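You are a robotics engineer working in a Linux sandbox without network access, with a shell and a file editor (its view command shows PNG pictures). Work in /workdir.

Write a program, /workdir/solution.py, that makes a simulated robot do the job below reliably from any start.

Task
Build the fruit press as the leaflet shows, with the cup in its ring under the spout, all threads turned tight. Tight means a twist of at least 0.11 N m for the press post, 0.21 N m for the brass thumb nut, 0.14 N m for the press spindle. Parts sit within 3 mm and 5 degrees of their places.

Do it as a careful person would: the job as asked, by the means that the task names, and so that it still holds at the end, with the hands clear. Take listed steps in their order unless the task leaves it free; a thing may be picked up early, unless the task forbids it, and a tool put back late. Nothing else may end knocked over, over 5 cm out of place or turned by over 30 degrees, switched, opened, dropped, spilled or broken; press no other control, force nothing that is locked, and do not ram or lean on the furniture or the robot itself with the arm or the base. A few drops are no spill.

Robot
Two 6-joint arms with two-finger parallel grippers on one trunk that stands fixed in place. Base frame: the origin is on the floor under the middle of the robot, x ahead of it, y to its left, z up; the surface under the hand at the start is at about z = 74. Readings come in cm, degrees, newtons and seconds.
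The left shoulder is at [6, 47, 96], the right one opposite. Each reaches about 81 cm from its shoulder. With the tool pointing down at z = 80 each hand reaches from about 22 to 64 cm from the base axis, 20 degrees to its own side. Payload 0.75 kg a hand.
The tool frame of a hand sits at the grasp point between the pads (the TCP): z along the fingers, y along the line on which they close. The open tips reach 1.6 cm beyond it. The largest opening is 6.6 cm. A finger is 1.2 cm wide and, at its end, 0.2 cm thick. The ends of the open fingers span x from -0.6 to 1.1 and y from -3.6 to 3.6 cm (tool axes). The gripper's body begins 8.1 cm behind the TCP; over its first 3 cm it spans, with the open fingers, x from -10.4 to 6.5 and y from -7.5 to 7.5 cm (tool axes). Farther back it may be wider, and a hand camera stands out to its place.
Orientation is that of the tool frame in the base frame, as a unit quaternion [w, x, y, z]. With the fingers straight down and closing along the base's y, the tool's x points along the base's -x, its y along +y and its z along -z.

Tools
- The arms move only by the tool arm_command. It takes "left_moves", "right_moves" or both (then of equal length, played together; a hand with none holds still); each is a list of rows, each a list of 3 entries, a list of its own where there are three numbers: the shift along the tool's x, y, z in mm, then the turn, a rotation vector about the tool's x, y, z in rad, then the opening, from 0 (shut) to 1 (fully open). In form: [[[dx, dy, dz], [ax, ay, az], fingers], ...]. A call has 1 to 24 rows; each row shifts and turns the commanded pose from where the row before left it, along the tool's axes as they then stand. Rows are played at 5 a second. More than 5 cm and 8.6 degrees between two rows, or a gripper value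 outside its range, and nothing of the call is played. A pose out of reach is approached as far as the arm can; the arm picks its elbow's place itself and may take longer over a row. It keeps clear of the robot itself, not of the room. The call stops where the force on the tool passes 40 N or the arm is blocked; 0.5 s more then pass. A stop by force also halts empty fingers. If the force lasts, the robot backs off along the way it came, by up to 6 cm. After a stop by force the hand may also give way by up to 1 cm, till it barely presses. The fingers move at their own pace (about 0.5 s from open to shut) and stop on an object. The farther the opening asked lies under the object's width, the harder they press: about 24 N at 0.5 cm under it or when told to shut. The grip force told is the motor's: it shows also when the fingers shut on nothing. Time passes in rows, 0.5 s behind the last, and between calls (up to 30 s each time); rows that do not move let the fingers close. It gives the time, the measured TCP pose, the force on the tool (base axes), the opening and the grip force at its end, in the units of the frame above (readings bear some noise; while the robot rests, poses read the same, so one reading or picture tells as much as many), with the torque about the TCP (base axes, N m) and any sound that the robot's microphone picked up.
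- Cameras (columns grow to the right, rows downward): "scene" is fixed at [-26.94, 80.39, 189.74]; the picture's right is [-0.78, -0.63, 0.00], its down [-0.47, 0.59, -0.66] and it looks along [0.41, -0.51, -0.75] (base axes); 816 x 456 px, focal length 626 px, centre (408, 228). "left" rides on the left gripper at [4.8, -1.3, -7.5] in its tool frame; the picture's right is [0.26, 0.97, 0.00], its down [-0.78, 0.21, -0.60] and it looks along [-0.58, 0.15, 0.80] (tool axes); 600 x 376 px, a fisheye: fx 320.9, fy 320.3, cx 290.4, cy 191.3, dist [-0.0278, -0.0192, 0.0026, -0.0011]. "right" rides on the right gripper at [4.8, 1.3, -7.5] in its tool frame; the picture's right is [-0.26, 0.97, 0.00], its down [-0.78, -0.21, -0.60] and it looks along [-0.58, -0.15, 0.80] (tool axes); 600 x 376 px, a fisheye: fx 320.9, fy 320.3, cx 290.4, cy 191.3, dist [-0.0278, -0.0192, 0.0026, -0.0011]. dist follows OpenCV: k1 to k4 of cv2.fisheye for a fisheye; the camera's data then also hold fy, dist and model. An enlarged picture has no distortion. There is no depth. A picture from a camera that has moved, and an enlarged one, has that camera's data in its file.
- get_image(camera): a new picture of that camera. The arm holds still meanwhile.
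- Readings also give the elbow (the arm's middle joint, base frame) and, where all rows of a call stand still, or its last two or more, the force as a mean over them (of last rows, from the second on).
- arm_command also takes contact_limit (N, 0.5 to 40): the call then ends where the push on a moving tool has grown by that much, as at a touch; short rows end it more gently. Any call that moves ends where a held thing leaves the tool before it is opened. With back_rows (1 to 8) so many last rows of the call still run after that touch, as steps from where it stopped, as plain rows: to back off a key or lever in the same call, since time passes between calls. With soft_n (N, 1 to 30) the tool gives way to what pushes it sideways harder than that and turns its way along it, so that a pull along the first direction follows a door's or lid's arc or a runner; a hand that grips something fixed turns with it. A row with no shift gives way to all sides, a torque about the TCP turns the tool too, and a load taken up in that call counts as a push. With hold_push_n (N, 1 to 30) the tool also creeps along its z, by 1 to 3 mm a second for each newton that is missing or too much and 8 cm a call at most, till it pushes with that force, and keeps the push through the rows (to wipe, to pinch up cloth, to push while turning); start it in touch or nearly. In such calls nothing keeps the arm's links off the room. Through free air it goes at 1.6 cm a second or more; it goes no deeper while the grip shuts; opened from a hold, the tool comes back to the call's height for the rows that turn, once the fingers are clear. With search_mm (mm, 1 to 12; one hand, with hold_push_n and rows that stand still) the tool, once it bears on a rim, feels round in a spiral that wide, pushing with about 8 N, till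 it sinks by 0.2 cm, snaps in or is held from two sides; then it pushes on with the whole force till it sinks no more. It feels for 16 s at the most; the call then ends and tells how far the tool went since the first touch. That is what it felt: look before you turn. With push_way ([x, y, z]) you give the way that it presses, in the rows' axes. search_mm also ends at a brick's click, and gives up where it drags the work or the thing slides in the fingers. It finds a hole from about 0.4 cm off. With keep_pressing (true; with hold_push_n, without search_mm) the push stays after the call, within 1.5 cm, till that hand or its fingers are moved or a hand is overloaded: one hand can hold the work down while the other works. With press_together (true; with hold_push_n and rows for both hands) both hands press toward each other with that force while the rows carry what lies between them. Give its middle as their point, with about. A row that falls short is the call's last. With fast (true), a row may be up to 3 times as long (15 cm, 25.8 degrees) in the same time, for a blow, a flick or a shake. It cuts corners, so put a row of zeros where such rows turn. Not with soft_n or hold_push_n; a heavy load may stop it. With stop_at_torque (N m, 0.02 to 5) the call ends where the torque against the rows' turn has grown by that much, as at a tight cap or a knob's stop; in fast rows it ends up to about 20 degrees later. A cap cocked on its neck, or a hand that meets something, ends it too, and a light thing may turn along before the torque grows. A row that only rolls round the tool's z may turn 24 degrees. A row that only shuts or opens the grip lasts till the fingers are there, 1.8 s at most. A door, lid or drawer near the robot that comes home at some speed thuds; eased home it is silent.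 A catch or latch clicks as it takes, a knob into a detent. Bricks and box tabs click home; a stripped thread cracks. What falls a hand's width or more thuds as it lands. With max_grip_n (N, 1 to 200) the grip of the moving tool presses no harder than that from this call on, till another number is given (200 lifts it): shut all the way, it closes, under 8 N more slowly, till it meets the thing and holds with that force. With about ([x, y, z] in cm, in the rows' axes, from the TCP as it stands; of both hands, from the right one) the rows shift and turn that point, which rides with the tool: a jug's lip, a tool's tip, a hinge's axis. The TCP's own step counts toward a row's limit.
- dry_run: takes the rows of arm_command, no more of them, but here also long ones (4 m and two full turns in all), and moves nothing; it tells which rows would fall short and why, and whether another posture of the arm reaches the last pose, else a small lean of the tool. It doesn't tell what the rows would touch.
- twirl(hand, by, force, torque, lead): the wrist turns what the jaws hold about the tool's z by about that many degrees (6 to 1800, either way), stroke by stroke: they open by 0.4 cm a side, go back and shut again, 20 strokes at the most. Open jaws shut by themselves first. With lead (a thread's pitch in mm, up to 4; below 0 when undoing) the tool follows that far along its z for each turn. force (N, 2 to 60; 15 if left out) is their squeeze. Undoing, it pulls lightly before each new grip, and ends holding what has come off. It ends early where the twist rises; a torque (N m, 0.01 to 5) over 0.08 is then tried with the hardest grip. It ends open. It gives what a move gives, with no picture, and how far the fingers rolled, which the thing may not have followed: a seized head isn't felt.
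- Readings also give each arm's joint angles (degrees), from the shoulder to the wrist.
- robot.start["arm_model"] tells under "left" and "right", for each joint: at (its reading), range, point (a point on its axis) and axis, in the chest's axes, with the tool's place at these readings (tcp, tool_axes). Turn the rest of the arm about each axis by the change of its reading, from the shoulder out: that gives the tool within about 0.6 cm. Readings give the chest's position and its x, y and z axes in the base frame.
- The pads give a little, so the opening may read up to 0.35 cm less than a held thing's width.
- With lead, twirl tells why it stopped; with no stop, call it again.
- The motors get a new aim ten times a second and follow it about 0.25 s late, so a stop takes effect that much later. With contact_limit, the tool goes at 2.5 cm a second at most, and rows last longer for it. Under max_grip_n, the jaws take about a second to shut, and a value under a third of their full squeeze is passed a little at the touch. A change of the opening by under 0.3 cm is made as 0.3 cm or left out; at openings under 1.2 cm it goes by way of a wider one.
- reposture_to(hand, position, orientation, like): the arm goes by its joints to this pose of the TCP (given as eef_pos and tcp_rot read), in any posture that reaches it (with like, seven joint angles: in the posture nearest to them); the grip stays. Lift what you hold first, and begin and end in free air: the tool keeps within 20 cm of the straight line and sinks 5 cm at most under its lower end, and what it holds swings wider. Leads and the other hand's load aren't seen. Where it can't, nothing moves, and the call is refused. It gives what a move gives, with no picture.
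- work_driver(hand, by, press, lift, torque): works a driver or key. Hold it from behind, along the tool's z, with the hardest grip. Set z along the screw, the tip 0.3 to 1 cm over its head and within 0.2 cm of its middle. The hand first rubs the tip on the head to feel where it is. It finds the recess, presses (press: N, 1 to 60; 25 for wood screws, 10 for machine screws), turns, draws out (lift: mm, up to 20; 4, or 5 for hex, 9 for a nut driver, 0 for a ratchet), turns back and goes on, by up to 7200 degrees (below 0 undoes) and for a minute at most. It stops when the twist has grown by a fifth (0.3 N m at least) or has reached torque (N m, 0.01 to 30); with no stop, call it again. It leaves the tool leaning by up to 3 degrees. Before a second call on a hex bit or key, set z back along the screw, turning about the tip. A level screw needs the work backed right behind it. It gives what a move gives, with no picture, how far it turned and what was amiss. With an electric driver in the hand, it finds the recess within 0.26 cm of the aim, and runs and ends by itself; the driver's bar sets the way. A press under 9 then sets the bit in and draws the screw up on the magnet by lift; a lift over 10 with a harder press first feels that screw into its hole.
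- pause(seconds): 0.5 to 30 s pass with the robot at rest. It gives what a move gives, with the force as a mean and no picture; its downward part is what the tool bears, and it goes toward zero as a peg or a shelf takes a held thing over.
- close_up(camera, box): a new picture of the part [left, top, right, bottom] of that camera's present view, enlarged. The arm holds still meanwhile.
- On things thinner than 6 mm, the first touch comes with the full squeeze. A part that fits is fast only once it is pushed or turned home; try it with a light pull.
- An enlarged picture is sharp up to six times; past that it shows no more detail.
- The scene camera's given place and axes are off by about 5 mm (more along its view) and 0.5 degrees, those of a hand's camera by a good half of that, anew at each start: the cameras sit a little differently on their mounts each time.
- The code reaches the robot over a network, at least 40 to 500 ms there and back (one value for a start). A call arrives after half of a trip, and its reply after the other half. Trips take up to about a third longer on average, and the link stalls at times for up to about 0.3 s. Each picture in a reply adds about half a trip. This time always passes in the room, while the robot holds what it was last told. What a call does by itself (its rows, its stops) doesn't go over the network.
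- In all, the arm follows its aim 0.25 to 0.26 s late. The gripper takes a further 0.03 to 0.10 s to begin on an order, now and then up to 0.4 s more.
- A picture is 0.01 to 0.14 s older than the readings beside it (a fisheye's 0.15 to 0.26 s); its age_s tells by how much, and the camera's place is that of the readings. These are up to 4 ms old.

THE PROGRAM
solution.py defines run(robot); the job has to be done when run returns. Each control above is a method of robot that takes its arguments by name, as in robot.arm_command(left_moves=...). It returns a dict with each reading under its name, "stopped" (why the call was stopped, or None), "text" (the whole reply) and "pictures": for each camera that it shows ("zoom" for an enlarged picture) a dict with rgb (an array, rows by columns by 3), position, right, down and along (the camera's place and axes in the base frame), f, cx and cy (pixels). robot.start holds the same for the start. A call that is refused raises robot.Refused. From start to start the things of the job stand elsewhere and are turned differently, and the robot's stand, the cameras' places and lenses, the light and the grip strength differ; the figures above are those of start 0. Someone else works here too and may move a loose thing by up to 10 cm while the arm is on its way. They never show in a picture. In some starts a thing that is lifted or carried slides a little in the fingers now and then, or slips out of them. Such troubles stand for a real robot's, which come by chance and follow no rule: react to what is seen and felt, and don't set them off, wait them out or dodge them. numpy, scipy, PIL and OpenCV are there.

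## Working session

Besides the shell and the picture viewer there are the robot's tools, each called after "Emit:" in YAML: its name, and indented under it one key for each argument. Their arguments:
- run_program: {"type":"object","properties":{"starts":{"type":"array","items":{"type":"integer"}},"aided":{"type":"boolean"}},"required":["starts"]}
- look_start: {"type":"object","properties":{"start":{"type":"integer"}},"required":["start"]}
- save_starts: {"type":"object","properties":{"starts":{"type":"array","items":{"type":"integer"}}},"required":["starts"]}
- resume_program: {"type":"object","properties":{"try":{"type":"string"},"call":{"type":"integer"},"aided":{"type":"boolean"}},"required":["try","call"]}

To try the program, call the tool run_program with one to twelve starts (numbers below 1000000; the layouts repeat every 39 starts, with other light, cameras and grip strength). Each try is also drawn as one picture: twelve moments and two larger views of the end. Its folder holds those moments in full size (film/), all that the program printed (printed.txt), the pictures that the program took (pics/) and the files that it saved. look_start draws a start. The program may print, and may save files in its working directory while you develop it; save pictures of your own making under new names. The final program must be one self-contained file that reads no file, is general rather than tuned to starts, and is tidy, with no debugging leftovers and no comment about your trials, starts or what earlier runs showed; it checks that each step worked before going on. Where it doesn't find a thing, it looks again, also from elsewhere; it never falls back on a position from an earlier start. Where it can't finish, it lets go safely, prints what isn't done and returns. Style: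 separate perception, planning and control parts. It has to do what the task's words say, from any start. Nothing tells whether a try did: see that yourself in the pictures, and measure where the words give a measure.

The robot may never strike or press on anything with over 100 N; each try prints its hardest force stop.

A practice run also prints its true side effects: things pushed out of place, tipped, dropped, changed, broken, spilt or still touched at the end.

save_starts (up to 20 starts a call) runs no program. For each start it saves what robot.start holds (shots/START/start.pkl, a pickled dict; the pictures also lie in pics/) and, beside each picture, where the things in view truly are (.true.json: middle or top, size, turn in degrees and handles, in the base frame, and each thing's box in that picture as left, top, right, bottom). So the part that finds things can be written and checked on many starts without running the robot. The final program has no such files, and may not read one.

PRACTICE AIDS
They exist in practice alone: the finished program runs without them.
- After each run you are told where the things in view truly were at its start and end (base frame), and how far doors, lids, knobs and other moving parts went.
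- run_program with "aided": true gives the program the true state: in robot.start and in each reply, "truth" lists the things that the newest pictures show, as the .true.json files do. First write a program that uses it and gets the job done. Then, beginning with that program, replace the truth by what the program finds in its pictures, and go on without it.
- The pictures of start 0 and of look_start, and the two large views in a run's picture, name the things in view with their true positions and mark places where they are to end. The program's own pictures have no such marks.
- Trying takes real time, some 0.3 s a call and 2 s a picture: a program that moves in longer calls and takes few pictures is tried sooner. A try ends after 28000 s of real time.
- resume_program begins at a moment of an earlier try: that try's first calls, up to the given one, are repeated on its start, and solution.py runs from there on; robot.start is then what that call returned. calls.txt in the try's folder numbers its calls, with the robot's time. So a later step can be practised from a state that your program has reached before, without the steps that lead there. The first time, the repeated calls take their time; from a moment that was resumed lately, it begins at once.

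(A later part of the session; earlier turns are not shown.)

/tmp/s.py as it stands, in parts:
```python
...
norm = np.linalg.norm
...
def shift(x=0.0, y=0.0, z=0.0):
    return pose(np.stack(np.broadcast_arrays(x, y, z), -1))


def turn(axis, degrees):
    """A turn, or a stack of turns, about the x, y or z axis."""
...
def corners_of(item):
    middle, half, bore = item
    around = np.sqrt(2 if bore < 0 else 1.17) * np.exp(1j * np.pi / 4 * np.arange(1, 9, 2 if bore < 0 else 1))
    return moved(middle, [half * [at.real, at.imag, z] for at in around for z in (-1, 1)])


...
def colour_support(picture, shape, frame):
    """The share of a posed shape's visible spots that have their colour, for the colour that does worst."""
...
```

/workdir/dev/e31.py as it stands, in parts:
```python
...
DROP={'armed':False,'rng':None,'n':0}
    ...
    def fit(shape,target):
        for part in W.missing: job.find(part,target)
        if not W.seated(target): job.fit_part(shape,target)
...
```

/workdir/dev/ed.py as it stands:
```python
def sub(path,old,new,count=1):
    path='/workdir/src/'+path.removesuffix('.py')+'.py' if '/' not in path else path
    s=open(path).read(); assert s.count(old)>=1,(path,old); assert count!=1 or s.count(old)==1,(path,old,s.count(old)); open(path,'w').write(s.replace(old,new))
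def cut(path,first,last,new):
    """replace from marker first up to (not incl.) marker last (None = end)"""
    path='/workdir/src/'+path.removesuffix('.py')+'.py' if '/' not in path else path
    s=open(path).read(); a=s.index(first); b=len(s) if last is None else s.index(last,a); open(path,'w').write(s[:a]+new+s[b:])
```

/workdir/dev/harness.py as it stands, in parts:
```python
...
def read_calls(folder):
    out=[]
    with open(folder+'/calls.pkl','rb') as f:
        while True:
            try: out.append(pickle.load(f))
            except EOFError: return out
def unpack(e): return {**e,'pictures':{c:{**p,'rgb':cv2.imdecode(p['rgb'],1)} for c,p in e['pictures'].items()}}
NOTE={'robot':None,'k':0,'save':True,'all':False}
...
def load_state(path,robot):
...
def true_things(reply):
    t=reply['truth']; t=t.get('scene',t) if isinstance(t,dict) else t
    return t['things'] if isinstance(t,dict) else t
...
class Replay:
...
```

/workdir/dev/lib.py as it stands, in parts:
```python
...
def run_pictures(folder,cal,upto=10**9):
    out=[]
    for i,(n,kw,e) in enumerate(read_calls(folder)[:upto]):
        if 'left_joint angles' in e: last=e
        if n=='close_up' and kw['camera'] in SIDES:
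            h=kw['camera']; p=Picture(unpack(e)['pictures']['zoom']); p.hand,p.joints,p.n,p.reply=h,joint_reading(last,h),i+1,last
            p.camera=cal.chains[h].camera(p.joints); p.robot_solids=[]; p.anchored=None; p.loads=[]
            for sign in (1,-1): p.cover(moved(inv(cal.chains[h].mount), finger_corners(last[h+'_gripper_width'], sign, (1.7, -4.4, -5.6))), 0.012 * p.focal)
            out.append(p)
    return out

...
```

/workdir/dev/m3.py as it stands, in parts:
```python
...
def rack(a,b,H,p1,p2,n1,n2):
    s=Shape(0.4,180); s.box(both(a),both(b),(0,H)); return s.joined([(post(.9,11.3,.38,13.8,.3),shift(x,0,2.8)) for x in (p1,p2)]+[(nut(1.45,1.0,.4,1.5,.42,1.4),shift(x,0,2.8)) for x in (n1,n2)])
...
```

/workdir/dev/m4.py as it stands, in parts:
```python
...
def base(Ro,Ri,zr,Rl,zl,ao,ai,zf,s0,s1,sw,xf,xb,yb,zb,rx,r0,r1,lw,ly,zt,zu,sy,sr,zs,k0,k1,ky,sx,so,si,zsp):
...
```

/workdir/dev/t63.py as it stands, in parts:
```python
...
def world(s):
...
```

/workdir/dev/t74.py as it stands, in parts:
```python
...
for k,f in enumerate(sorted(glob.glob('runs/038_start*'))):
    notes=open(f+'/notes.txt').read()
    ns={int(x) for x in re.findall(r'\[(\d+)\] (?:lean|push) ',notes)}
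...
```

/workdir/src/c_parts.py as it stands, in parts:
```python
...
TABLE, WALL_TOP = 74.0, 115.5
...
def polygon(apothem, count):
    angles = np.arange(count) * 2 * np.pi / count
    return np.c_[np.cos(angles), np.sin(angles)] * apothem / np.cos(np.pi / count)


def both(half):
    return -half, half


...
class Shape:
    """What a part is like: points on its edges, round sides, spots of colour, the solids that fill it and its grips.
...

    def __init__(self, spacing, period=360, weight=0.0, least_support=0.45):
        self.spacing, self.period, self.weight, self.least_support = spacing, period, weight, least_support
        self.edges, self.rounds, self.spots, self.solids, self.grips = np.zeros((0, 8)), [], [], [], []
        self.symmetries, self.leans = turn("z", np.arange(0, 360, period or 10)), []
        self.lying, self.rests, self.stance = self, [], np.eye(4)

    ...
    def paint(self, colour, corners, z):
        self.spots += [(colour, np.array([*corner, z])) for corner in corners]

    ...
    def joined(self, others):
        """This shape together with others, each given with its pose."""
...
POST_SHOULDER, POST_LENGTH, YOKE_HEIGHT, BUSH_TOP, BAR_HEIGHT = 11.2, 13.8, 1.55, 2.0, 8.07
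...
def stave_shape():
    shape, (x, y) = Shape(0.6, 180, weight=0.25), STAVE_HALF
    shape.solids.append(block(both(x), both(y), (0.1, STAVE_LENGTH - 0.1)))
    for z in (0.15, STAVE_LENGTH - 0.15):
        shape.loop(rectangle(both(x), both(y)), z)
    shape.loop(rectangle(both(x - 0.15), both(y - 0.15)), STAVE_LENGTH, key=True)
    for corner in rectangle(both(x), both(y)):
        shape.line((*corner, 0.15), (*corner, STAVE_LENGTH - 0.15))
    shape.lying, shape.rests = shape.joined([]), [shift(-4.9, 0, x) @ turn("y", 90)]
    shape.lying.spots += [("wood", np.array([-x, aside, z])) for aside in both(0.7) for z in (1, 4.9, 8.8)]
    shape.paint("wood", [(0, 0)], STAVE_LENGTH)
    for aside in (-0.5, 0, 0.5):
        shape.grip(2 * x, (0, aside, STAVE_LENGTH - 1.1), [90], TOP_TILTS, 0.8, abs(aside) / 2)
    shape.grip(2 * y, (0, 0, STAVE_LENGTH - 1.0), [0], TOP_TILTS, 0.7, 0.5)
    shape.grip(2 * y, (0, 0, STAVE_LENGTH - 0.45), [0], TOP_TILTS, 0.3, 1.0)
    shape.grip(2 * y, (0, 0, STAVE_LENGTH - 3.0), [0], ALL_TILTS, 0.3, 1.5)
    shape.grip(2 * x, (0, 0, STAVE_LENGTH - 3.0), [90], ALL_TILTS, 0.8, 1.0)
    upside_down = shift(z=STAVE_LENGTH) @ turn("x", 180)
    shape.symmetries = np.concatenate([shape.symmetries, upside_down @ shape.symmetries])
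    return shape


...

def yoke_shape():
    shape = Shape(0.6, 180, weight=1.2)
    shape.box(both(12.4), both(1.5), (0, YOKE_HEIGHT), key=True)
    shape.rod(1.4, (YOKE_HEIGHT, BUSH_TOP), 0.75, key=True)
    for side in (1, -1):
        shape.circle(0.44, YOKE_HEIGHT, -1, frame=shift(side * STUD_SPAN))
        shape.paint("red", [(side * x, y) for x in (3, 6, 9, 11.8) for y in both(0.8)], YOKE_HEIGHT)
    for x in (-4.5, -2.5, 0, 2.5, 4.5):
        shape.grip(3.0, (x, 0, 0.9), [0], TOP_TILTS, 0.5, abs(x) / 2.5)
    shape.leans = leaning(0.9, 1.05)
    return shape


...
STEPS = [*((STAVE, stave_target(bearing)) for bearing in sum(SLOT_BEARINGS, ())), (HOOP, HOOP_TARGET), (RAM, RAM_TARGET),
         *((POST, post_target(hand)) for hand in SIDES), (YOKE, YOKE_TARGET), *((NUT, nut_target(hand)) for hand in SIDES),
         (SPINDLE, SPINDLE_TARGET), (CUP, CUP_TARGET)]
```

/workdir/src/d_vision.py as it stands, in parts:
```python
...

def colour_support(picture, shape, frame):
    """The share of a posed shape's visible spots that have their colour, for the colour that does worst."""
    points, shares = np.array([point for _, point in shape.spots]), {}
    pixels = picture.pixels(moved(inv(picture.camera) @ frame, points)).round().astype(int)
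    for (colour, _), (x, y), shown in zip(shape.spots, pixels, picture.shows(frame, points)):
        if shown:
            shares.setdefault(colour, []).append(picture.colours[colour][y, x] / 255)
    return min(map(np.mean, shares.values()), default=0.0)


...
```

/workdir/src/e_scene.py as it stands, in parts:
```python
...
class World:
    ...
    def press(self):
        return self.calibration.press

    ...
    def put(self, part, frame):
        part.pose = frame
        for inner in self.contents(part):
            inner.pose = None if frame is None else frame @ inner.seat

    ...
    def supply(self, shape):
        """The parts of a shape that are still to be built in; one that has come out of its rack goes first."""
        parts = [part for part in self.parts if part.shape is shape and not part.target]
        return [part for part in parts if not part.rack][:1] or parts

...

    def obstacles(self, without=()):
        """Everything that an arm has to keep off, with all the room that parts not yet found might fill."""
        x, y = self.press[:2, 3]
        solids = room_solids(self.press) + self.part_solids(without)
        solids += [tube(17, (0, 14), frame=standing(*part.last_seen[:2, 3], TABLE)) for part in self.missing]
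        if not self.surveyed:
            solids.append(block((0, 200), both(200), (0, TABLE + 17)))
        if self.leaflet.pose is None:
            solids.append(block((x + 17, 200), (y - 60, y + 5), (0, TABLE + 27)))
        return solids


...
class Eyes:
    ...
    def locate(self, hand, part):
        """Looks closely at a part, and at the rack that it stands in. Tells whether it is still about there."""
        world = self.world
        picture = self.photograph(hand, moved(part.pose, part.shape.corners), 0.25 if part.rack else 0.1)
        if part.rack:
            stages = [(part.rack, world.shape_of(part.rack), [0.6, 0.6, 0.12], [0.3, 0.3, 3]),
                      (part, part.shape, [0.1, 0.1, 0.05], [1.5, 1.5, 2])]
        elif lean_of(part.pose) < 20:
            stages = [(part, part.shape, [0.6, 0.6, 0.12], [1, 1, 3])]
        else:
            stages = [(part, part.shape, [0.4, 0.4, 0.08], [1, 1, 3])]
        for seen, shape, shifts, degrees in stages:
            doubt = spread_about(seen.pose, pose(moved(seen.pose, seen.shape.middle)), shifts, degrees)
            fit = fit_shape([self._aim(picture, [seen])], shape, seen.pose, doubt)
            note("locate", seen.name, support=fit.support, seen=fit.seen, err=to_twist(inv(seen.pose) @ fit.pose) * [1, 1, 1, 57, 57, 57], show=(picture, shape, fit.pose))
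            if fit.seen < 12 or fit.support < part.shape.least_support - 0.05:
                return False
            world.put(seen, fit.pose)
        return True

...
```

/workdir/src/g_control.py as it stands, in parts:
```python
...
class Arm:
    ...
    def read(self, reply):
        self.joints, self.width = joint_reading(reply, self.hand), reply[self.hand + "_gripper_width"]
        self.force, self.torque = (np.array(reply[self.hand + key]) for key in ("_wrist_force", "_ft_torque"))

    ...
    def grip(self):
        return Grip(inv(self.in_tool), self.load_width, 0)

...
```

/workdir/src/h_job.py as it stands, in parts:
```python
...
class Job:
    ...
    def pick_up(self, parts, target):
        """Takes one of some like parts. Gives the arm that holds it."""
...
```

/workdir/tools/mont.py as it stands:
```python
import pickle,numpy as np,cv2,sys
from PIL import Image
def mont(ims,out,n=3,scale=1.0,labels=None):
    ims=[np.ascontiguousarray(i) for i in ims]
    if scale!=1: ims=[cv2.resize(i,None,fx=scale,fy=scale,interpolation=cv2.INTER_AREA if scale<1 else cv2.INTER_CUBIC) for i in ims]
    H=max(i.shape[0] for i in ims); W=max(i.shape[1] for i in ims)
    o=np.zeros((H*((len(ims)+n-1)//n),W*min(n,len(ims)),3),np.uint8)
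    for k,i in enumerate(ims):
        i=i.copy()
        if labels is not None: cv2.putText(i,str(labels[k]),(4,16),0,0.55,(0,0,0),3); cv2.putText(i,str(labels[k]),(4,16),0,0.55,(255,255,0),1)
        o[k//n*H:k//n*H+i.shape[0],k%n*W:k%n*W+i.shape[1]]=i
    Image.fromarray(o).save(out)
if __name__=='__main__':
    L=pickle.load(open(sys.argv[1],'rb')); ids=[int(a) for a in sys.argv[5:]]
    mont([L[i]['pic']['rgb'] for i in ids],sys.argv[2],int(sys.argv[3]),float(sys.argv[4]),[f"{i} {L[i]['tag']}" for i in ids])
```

View /tmp/m1.png

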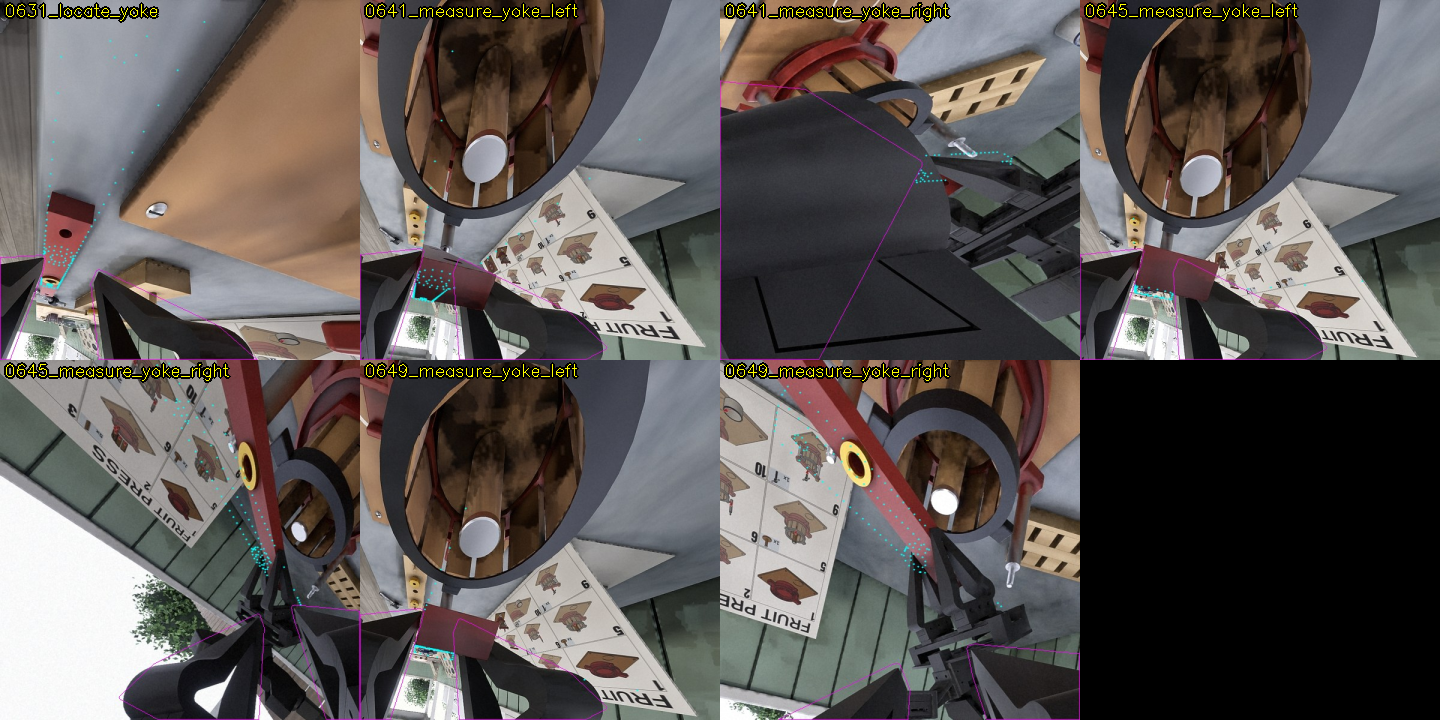

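View /tmp/m.png

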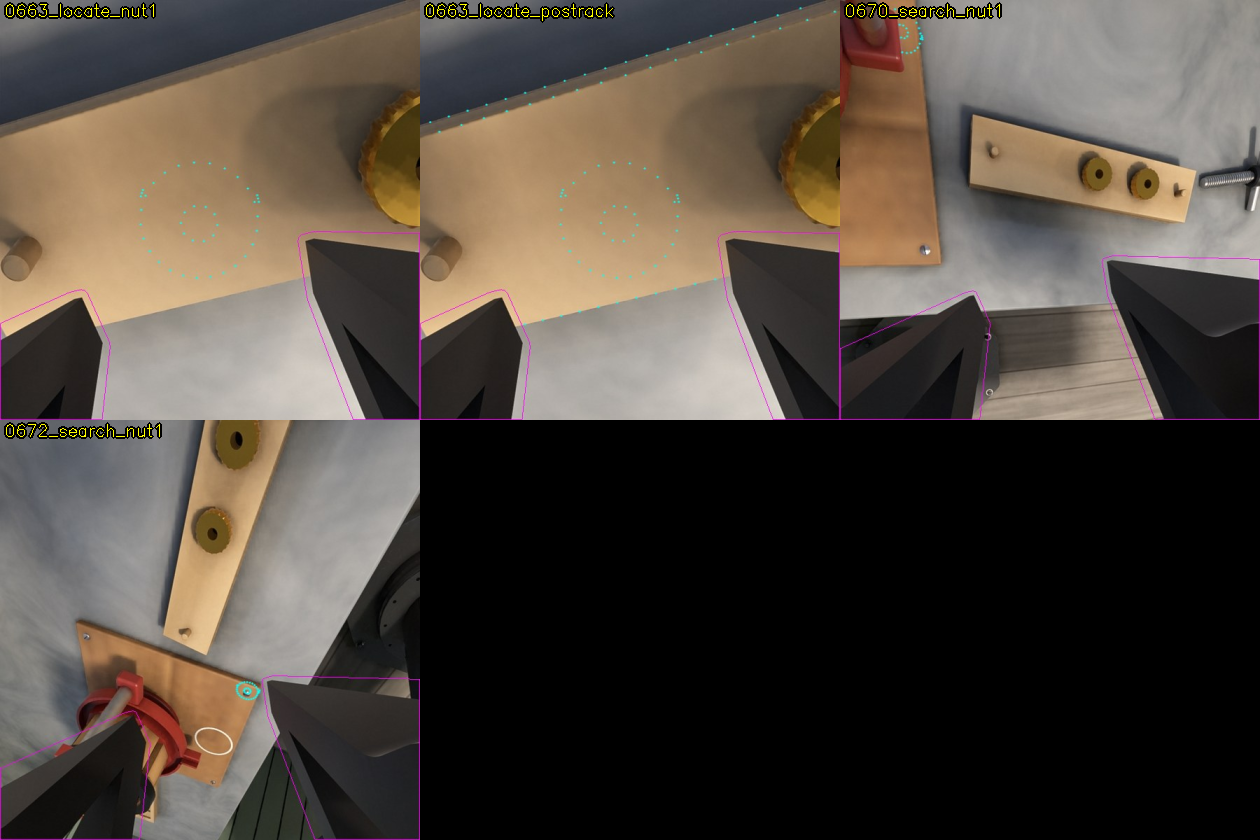

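```bash
cd /workdir; export OMP_NUM_THREADS=1 OPENBLAS_NUM_THREADS=1
cat dev/t32.py; cat > /tmp/p.py <<'E'
exec(open('/workdir/dev/ed.py').read())
sub('c_parts','''    for x in (-4.5, -2.5, 0, 2.5, 4.5):
        shape.grip(3.0''','''    shape.paint("wood", polygon(1.0, 8), BUSH_TOP)
    for x in (-4.5, -2.5, 0, 2.5, 4.5):
        shape.grip(3.0''')
sub('e_scene','''note("locate", seen.name, support=fit.support,''','''note("locate", seen.name, support=fit.support, colour=colour_support(picture, seen.shape, fit.pose),''')
E
python /tmp/p.py; cat > dev/t76.py <<'E'
exec(open('/workdir/dev/lib.py').read())
NOTE['save']=False
import collections
R=collections.defaultdict(list)
def note(*w,show=None,quiet=False,**v):
    if w[0]=='locate': R[w[1].rstrip(' 0123456789')].append((round(v['support'],2),round(v['colour'],2),v['seen'],CUR))
for f in sys.argv[1:]:
    log=read_calls(f); states=sorted((int(os.path.basename(p).split('_')[0]),p) for p in glob.glob(f+'/state/*') if 'stuck' not in p)
    for k,(n,p) in enumerate(states[:len(STEPS)]):
        if 1<k<9: continue
        r=Replay.__new__(Replay); r.log=log; r.n=n; r.last=r.start=unpack(log[n-1][2]); NOTE['robot']=r; CUR=f[-2:]+':%d'%n
        job=load_state(p,r); shape,target=STEPS[k]
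        try: job.pick_up(job.world.supply(shape),target)
        except (Replay.End,Stuck) as e: pass
for k,v in R.items(): print(k,len(v),'lowest support',sorted(v)[:4],'lowest colour',sorted(v,key=lambda x:x[1])[:4])
E
(python dev/t76.py runs/038_start{44,50,53,55,56,58} > /tmp/a.txt 2>&1 &  python dev/t76.py runs/038_start{61,63,67,69,73,77} > /tmp/b.txt 2>&1; wait); cut -c1-330 /tmp/a.txt /tmp/b.txt
```

```text
exec(open('/workdir/dev/lib.py').read())
folder,name,a,b=sys.argv[1],sys.argv[2],int(sys.argv[3]),int(sys.argv[4])
for i,(n,kw,e) in list(enumerate(read_calls(folder)))[a:b]:
    o=[(o['centre'],o['yaw'],o['tilt']) for o in true_things(e) if name in o['name']]
    print(i+1,n,e.get('t'),o[:2],e.get('left_eef_pos'),e.get('left_gripper_width'),e.get('right_eef_pos'),e.get('right_gripper_width'))
stave rack 18 lowest support [(np.float64(0.76), np.float64(0.91), 367, '50:68'), (np.float64(0.76), np.float64(0.92), 334, '50:87'), (np.float64(0.8), np.float64(0.9), 449, '53:71'), (np.float64(0.84), np.float64(0.94), 146, '50:281')] lowest colour [(np.float64(0.8), np.float64(0.9), 449, '53:71'), (np.float64(0.76), np.float6
stave 18 lowest support [(np.float64(0.68), np.float64(1.0), 69, '50:68'), (np.float64(0.72), np.float64(0.96), 72, '53:71'), (np.float64(0.76), np.float64(1.0), 72, '55:73'), (np.float64(0.81), np.float64(0.45), 69, '58:101')] lowest colour [(np.float64(0.81), np.float64(0.45), 69, '58:101'), (np.float64(0.91), np.float64(0.9),
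hoop 6 lowest support [(np.float64(0.7), np.float64(0.23), 177, '55:304'), (np.float64(0.7), np.float64(0.81), 154, '56:304'), (np.float64(0.71), np.float64(0.43), 178, '50:299'), (np.float64(0.72), np.float64(0.83), 152, '58:353')] lowest colour [(np.float64(0.7), np.float64(0.23), 177, '55:304'), (np.float64(0.71), np.float64(
ram 6 lowest support [(np.float64(0.66), np.float64(0.71), 124, '53:324'), (np.float64(0.72), np.float64(1.0), 161, '56:340'), (np.float64(0.73), np.float64(1.0), 79, '55:324'), (np.float64(0.73), np.float64(1.0), 162, '50:320')] lowest colour [(np.float64(0.66), np.float64(0.71), 124, '53:324'), (np.float64(0.77), np.float64(1.
post rack 21 lowest support [(np.float64(0.53), np.float64(0.78), 88, '50:659'), (np.float64(0.72), np.float64(0.8), 240, '50:344'), (np.float64(0.72), np.float64(0.83), 191, '58:549'), (np.float64(0.72), np.float64(1.0), 90, '58:805')] lowest colour [(np.float64(0.76), np.float64(0.5), 113, '44:360'), (np.float64(0.53), np.floa
post 12 lowest support [(np.float64(0.73), np.float64(0.92), 80, '50:344'), (np.float64(0.75), np.float64(1.0), 76, '53:379'), (np.float64(0.79), np.float64(0.33), 79, '44:495'), (np.float64(0.84), np.float64(0.67), 80, '55:347')] lowest colour [(np.float64(0.86), np.float64(0.07), 80, '58:549'), (np.float64(0.79), np.float64(0.
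yoke 6 lowest support [(np.float64(0.47), np.float64(0.0), 126, '56:629'), (np.float64(0.85), np.float64(1.0), 195, '44:618'), (np.float64(0.86), np.float64(0.98), 185, '50:611'), (np.float64(0.89), np.float64(1.0), 143, '53:620')] lowest colour [(np.float64(0.47), np.float64(0.0), 126, '56:629'), (np.float64(0.86), np.float64(0
nut 9 lowest support [(np.float64(0.01), np.float64(0.91), 41, '50:659'), (np.float64(0.76), np.float64(1.0), 41, '55:592'), (np.float64(0.79), np.float64(1.0), 41, '53:658'), (np.float64(0.89), np.float64(0.92), 45, '58:690')] lowest colour [(np.float64(0.96), np.float64(0.67), 41, '55:721'), (np.float64(0.01), np.float64(0.91)
spindle 4 lowest support [(np.float64(0.47), np.float64(1.0), 100, '44:988'), (np.float64(0.49), np.float64(0.94), 70, '58:916'), (np.float64(0.59), np.float64(0.66), 109, '53:964'), (np.float64(0.7), np.float64(0.98), 82, '55:916')] lowest colour [(np.float64(0.59), np.float64(0.66), 109, '53:964'), (np.float64(0.49), np.float6
cup 4 lowest support [(np.float64(0.09), np.float64(1.0), 99, '58:1075'), (np.float64(0.88), np.float64(1.0), 92, '55:1079'), (np.float64(0.89), np.float64(1.0), 97, '53:1182'), (np.float64(0.92), np.float64(0.98), 98, '44:1186')] lowest colour [(np.float64(0.92), np.float64(0.98), 98, '44:1186'), (np.float64(0.89), np.float64(1
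stave rack 18 lowest support [(np.float64(0.79), np.float64(1.0), 125, '67:357'), (np.float64(0.8), np.float64(1.0), 126, '73:246'), (np.float64(0.82), np.float64(0.92), 444, '61:98'), (np.float64(0.82), np.float64(1.0), 96, '69:260')] lowest colour [(np.float64(0.86), np.float64(0.72), 453, '63:71'), (np.float64(0.87), np.float
stave 18 lowest support [(np.float64(0.79), np.float64(1.0), 72, '73:246'), (np.float64(0.8), np.float64(1.0), 72, '73:71'), (np.float64(0.83), np.float64(1.0), 72, '61:98'), (np.float64(0.84), np.float64(1.0), 72, '63:282')] lowest colour [(np.float64(0.93), np.float64(0.49), 55, '63:90'), (np.float64(0.87), np.float64(0.5), 72
hoop 6 lowest support [(np.float64(0.64), np.float64(0.43), 170, '77:278'), (np.float64(0.68), np.float64(0.58), 175, '69:281'), (np.float64(0.68), np.float64(0.96), 157, '61:370'), (np.float64(0.69), np.float64(0.28), 158, '63:302')] lowest colour [(np.float64(0.69), np.float64(0.28), 158, '63:302'), (np.float64(0.64), np.float
ram 6 lowest support [(np.float64(0.63), np.float64(0.75), 142, '73:287'), (np.float64(0.71), np.float64(1.0), 161, '63:335'), (np.float64(0.71), np.float64(1.0), 165, '61:390'), (np.float64(0.72), np.float64(0.88), 110, '69:312')] lowest colour [(np.float64(0.73), np.float64(0.71), 118, '67:397'), (np.float64(0.63), np.float64(
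post rack 24 lowest support [(np.float64(0.71), np.float64(0.77), 156, '77:452'), (np.float64(0.72), np.float64(1.0), 90, '61:860'), (np.float64(0.73), np.float64(0.68), 165, '61:674'), (np.float64(0.75), np.float64(1.0), 161, '61:541')] lowest colour [(np.float64(0.83), np.float64(0.24), 126, '63:868'), (np.float64(0.81), np.fl
post 12 lowest support [(np.float64(0.66), np.float64(0.01), 78, '61:541'), (np.float64(0.81), np.float64(1.0), 79, '77:452'), (np.float64(0.82), np.float64(0.58), 80, '63:473'), (np.float64(0.83), np.float64(0.73), 80, '73:308')] lowest colour [(np.float64(0.66), np.float64(0.01), 78, '61:541'), (np.float64(0.85), np.float64(0.
yoke 6 lowest support [(np.float64(0.8), np.float64(0.91), 202, '77:588'), (np.float64(0.83), np.float64(1.0), 141, '61:652'), (np.float64(0.86), np.float64(1.0), 139, '73:528'), (np.float64(0.86), np.float64(1.0), 195, '67:670')] lowest colour [(np.float64(0.8), np.float64(0.91), 202, '77:588'), (np.float64(0.83), np.float64(1.
nut 12 lowest support [(np.float64(0.83), np.float64(0.97), 41, '63:730'), (np.float64(0.86), np.float64(0.33), 42, '77:722'), (np.float64(0.87), np.float64(1.0), 41, '73:556'), (np.float64(0.89), np.float64(0.46), 45, '63:868')] lowest colour [(np.float64(0.9), np.float64(0.33), 50, '61:674'), (np.float64(0.86), np.float64(0.33
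spindle 3 lowest support [(np.float64(0.42), np.float64(1.0), 104, '67:928'), (np.float64(0.48), np.float64(0.97), 76, '63:1249'), (np.float64(0.6), np.float64(1.0), 73, '61:973')] lowest colour [(np.float64(0.48), np.float64(0.97), 76, '63:1249'), (np.float64(0.6), np.float64(1.0), 73, '61:973'), (np.float64(0.42), np.float64(1
cup 1 lowest support [(np.float64(0.89), np.float64(0.95), 103, '67:1093')] lowest colour [(np.float64(0.89), np.float64(0.95), 103, '67:1093')]
```

```bash
cd /workdir; export OMP_NUM_THREADS=1 OPENBLAS_NUM_THREADS=1; cat > dev/t32.py <<'E'
exec(open('/workdir/dev/lib.py').read())
folder,name,a,b=sys.argv[1],sys.argv[2],int(sys.argv[3]),int(sys.argv[4]); last=None; k=0
for i,(n,kw,e) in list(enumerate(read_calls(folder)))[a:b]:
    o=[(o['centre'],o['yaw'],o['tilt']) for o in true_things(e) if name in o['name']][:2]
    if o and (last is None or norm(np.subtract(o[0][0],last[0][0]))>0.3) and k<25: print(i+1,e.get('t'),o,e.get('left_eef_pos'),e.get('left_gripper_width'),e.get('right_eef_pos'),e.get('right_gripper_width')); last=o; k+=1
E
cat > dev/t77.py <<'E'
exec(open('/workdir/dev/lib.py').read())
import re
for f in sys.argv[1:]:
    log=read_calls(f); L=open(f+'/notes.txt').read().split('\n'); print(f[-7:])
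    drops=[(int(re.match(r'\[(\d+)',l)[1]),k) for k,l in enumerate(L) if ' DROP ' in l]
    for n,k in drops:
        end=next(l for l in L[k:]+['[0] DONE? none'] if ' DONE' in l or ' FAIL' in l)
        before=[o for o in true_things(log[n-1][2]) if 'stave' in o['name']]
        m=next((i for i in range(n+2,len(log)) if log[i][0]=='close_up'),None)
        if m is None: continue
        new=[o for o in true_things(log[m+2 if m+2<len(log) else m][2]) if 'stave' in o['name'] and min([norm(np.subtract(o['centre'],p['centre'])) for p in before]+[9])>0.3 and not (abs(o['centre'][2]-84.6)<.15 and o['tilt']<2)]
        tr_=[l.split('trouble ')[1][:28] for l in L[k:L.index(end,k) if end in L else None] if '] trouble' in l]
        print('  ',n,L[k].split('at=')[1],[(o['centre'],o['tilt']) for o in new][:2],end.split('] ')[1][:4],tr_[1:4])
E
python dev/t77.py runs/039_start* | cut -c1-230
```

```text
tart101
   79 [53.94 19.21 85.79] [([51.0, 25.7, 79.7], 5), ([37.5, 23.5, 74.5], 90)] FAIL ['no hand can grip the stave 8', 'no hand can grip the stave 8', 'no hand can grip the stave 8']
tart104
   84 [56.98 20.29 82.32] [([63.7, 21.8, 74.5], 90)] FAIL ['no hand can grip the stave 1', 'no hand can grip the stave 1', 'no hand can grip the stave 1']
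   106 [58.29 44.3  86.92] [([48.6, 45.5, 75.4], 90)] FAIL ['no hand can grip the stave 4', 'no hand can grip the stave 4', 'no hand can grip the stave 4']
tart107
   77 [55.04 30.43 87.19] [([63.7, 24.8, 74.5], 90), ([56.2, 32.2, 79.7], 9)] FAIL ['no hand can grip the stave 8', 'no hand can grip the stave 8', 'no hand can grip the stave 8']
   103 [47.45 16.24 86.52] [([48.6, 25.7, 76.6], 80)] DONE []
   148 [55.28 34.06 91.47] [([49.5, 35.4, 79.9], 12), ([63.6, 35.3, 74.5], 90)] FAIL ['the stave 7 has left the fin', 'no hand can grip the stave 7', 'no hand can grip the stave 7']
tart111
   78 [52.62 24.03 87.37] [([65.0, 23.4, 75.2], 83)] DONE []
   120 [ 62.36  19.18 101.16] [([63.4, 25.8, 74.5], 90)] FAIL ['no hand can grip the stave 2', 'no hand can grip the stave 2', 'no hand can grip the stave 2']
   159 [62.28 22.65 83.76] [([66.3, 15.5, 74.5], 90)] FAIL ['no hand can grip the stave 7', 'no hand can grip the stave 7', 'no hand can grip the stave 7']
start78
   78 [47.86 25.15 81.96] [([47.9, 25.3, 78.9], 0)] DONE []
   115 [55.34 47.55 92.92] [([55.2, 47.7, 78.9], 0)] DONE []
   151 [53.05 20.52 86.92] [([52.5, 9.4, 75.4], 101)] FAIL ['no hand can grip the stave 2', 'no hand can grip the stave 2', 'no hand can grip the stave 2']
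   174 [47.9  33.12 88.03] [([46.0, 40.8, 79.7], 9), ([38.8, 38.2, 74.5], 90)] DONE []
start79
   78 [52.34 18.58 85.23] [([44.1, 23.7, 74.5], 90)] DONE ['no hand can grip the stave 4', 'no hand can grip the stave 4', 'the right hand does not get ']
   154 [56.44 40.37 90.25] [([66.3, 38.7, 74.5], 90)] DONE []
   216 [57.6  15.2  87.88] [([63.9, 8.8, 74.5], 90)] DONE []
   258 [28.63  6.63 90.88] [] FAIL ['the stave 6 has to be found ', 'the stave 6 has to be found ', 'no hand can grip the stave 6']
   313 [55.23 11.74 92.41] [] FAIL ['no hand can grip the stave 7', 'no hand can grip the stave 7', 'no hand can grip the stave 7']
start80
   80 [49.82 17.46 85.85] [([49.9, 17.4, 80.1], 0)] FAIL ['no hand can grip the stave 3', 'no hand can grip the stave 3', 'no hand can grip the stave 3']
   103 [56.66 40.71 82.13] [([58.7, 35.1, 75.4], 90)] FAIL ['no hand can grip the stave 9', 'no hand can grip the stave 9', 'no hand can grip the stave 9']
start81
   78 [44.04 24.65 89.08] [([46.1, 29.9, 78.0], 90), ([39.8, 28.5, 79.7], 9)] FAIL ['no hand can grip the stave 4', 'no hand can grip the stave 4', 'no hand can grip the stave 4']
   101 [40.97 12.48 84.34] [([47.4, 9.6, 75.7], 90), ([44.6, 20.7, 79.7], 9)] DONE []
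start86
   77 [62.48 23.12 81.79] [([55.6, 25.2, 79.9], 12), ([67.0, 20.7, 74.5], 90)] FAIL ['no hand can grip the stave 6', 'no hand can grip the stave 6', 'no hand can grip the stave 6']
   116 [60.19 20.7  85.51] [([66.6, 10.6, 74.5], 90)] FAIL ['no hand can grip the stave 1', 'no hand can grip the stave 1', 'no hand can grip the stave 1']
start88
   78 [44.65 45.14 89.21] [([38.3, 47.6, 76.7], 63), ([41.6, 43.6, 79.7], 9)] FAIL ['no hand can grip the stave 4', 'no hand can grip the stave 4', 'no free way for the left arm']
   130 [42.46 39.75 86.92] [([41.6, 44.3, 79.7], 0), ([42.0, 40.5, 77.1], 90)] DONE []
   177 [43.22 33.46 84.33] [([48.9, 31.4, 75.4], 90)] FAIL ['the stave 1 has to be found ', 'no hand can grip the stave 1']
start91
   79 [45.82 23.02 80.5 ] [([54.6, 20.2, 74.5], 90), ([48.7, 43.1, 79.7], 0)] FAIL ['no hand can grip the stave 1', 'no hand can grip the stave 1', 'no hand can grip the stave 1']
   120 [49.51 27.57 87.92] [([57.3, 27.9, 74.5], 90), ([49.4, 31.1, 79.7], 9)] DONE []
   182 [60.33  9.72 84.79] [([59.6, 11.6, 74.5], 90)] DONE ['no hand can grip the stave 3', 'no hand can grip the stave 3', 'no hand can grip the stave 3']
   242 [28.72 11.81 87.28] [([32.8, 4.6, 0.5], 90)] FAIL ['no hand can grip the stave 2', 'no hand can grip the stave 2', 'no hand can grip the stave 2']
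start98
   79 [52.82 33.67 89.52] [([62.2, 34.9, 74.5], 90)] DONE []
   147 [53.36 34.43 91.84] [([64.1, 32.1, 75.4], 90)] FAIL ['no hand can grip the stave 4', 'no hand can grip the stave 4', 'no hand can grip the stave 4']
   170 [53.17  7.37 88.75] [([54.4, 16.1, 75.7], 90)] DONE []
   243 [30.98  9.19 88.92] [([12.1, 20.3, 0.5], 90)] FAIL ['no hand can grip the stave 9', 'no hand can grip the stave 9', 'no hand can grip the stave 9']
```

```bash
cd /workdir; export OMP_NUM_THREADS=1 OPENBLAS_NUM_THREADS=1; cat > /tmp/p.py <<'E'
exec(open('/workdir/dev/ed.py').read())
# colour check of the close look
sub('c_parts','''    def __init__(self, spacing, period=360, weight=0.0, least_support=0.45):
        self.spacing, self.period, self.weight, self.least_support = spacing, period, weight, least_support
''','''    def __init__(self, spacing, period=360, weight=0.0, least_support=0.45, least_colour=0.0):
        self.spacing, self.period, self.weight = spacing, period, weight
        self.least_support, self.least_colour = least_support, least_colour
''')
sub('c_parts','''def yoke_shape():
    shape = Shape(0.6, 180, weight=1.2)''','''def yoke_shape():
    """Its edges fit as well when it has slid along them, so its brass bush has to show too."""
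    shape = Shape(0.6, 180, weight=1.2, least_colour=0.5)''')
sub('d_vision','''def colour_support(picture, shape, frame):''','''def colour_support(picture, shape, frame, unseen=0.0):''')
sub('d_vision','''shares.values()), default=0.0)''','''shares.values()), default=unseen)''')
sub('e_scene','''            if fit.seen < 12 or fit.support < part.shape.least_support - 0.05:
''','''            if (fit.seen < 12 or fit.support < seen.shape.least_support - 0.05
                    or colour_support(picture, seen.shape, fit.pose, unseen=1.0) < seen.shape.least_colour):
''')
sub('c_parts','''    shape.lying, shape.rests = shape.joined([]), [shift(-4.9, 0, x) @ turn("y", 90)]
    shape.lying.spots += [("wood", np.array([-x, aside, z])) for aside in both(0.7) for z in (1, 4.9, 8.8)]''',
'''    shape.lying = shape.joined([])
    shape.rests = [shift(-4.9, 0, half) @ turn("y", 90) @ turn("z", roll) for half, roll in ((x, 0), (y, 90))]
    shape.lying.spots += [("wood", np.array([0, aside, z])) for aside in both(0.6) for z in (1, 4.9, 8.8)]''')
# tops to search on
sub('e_scene','''    def obstacles(self, without=()):''','''    def tops(self):
        """The level tops on which loose parts may rest, the bench first: their height and their bounds, with a margin."""
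        self.put(self.base, self.press)
        solids = [self.base.solids[-1], self.base.solids[0]] + [rack.solids[0] for rack in (self.stave_rack, self.post_rack) if rack.solids]
        corners = [corners_of(solid) for solid in solids]
        return [(TABLE, self.press[:2, 3] + [(-25, -63), (40, 63)])] + [
            (points[:, 2].max(), np.array([points[:, :2].min(0) - 3, points[:, :2].max(0) + 3])) for points in corners]

    def obstacles(self, without=()):''')
E
grep -n "solids" src/c_parts.py | sed -n 1,30p | cut -c1-170
```

```text
22:def balls_in(solids):
23:    """Balls that roughly fill some solids."""
25:    for middle, half, bore in solids:
47:    """What a part is like: points on its edges, round sides, spots of colour, the solids that fill it and its grips.
53:        self.edges, self.rounds, self.spots, self.solids, self.grips = np.zeros((0, 8)), [], [], [], []
78:        self.solids.append(block(x, y, z, frame))
85:        self.solids.append(tube(radius, z, bore, frame))
102:        rooms = [Solids(self.solids).clearance(moved(tools @ shift(z=-back), balls[:, :3]), balls[:, 3], 1) for back in (0, 1, 3)]
113:            whole.solids += placed(frame, shape.solids)
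124:        return np.vstack([corners_of(solid) for solid in self.solids])
132:        return np.c_[points, ways][(np.abs(ways[:, 2]) < 0.4) & ~Solids(self.solids).hide(300 * UP, points)]
168:        shape.solids.append(block((5.05, 6.84), both(1.9), (TRAY_FLOOR, SLOT_TOP), turn("z", bearing)))
177:        shape.solids.append(block(both(1.43), (side * 8.4, side * 12.32), (5.17, 6.85)))
186:    shape.solids += [tube(8.79, (5.0, 6.99), 8.38), tube(8.79, (5.0, TRAY_FLOOR)), tube(6.5, (BOARD_TOP, 5.0)),
194:    shape.solids.append(block(both(x), both(y), (0.1, STAVE_LENGTH - 0.1)))
243:    shape.solids.append(tube(2.68, (0, 0.2)))
254:    shape.solids.append(tube(7.09, (1.3, 1.6), 5.56))
341:    shape.solids += [block((0, 0.3), both(21), (0, 29.7), lean), block((6, 17), both(21), (0, 10))]
352:def room_solids(press):
```

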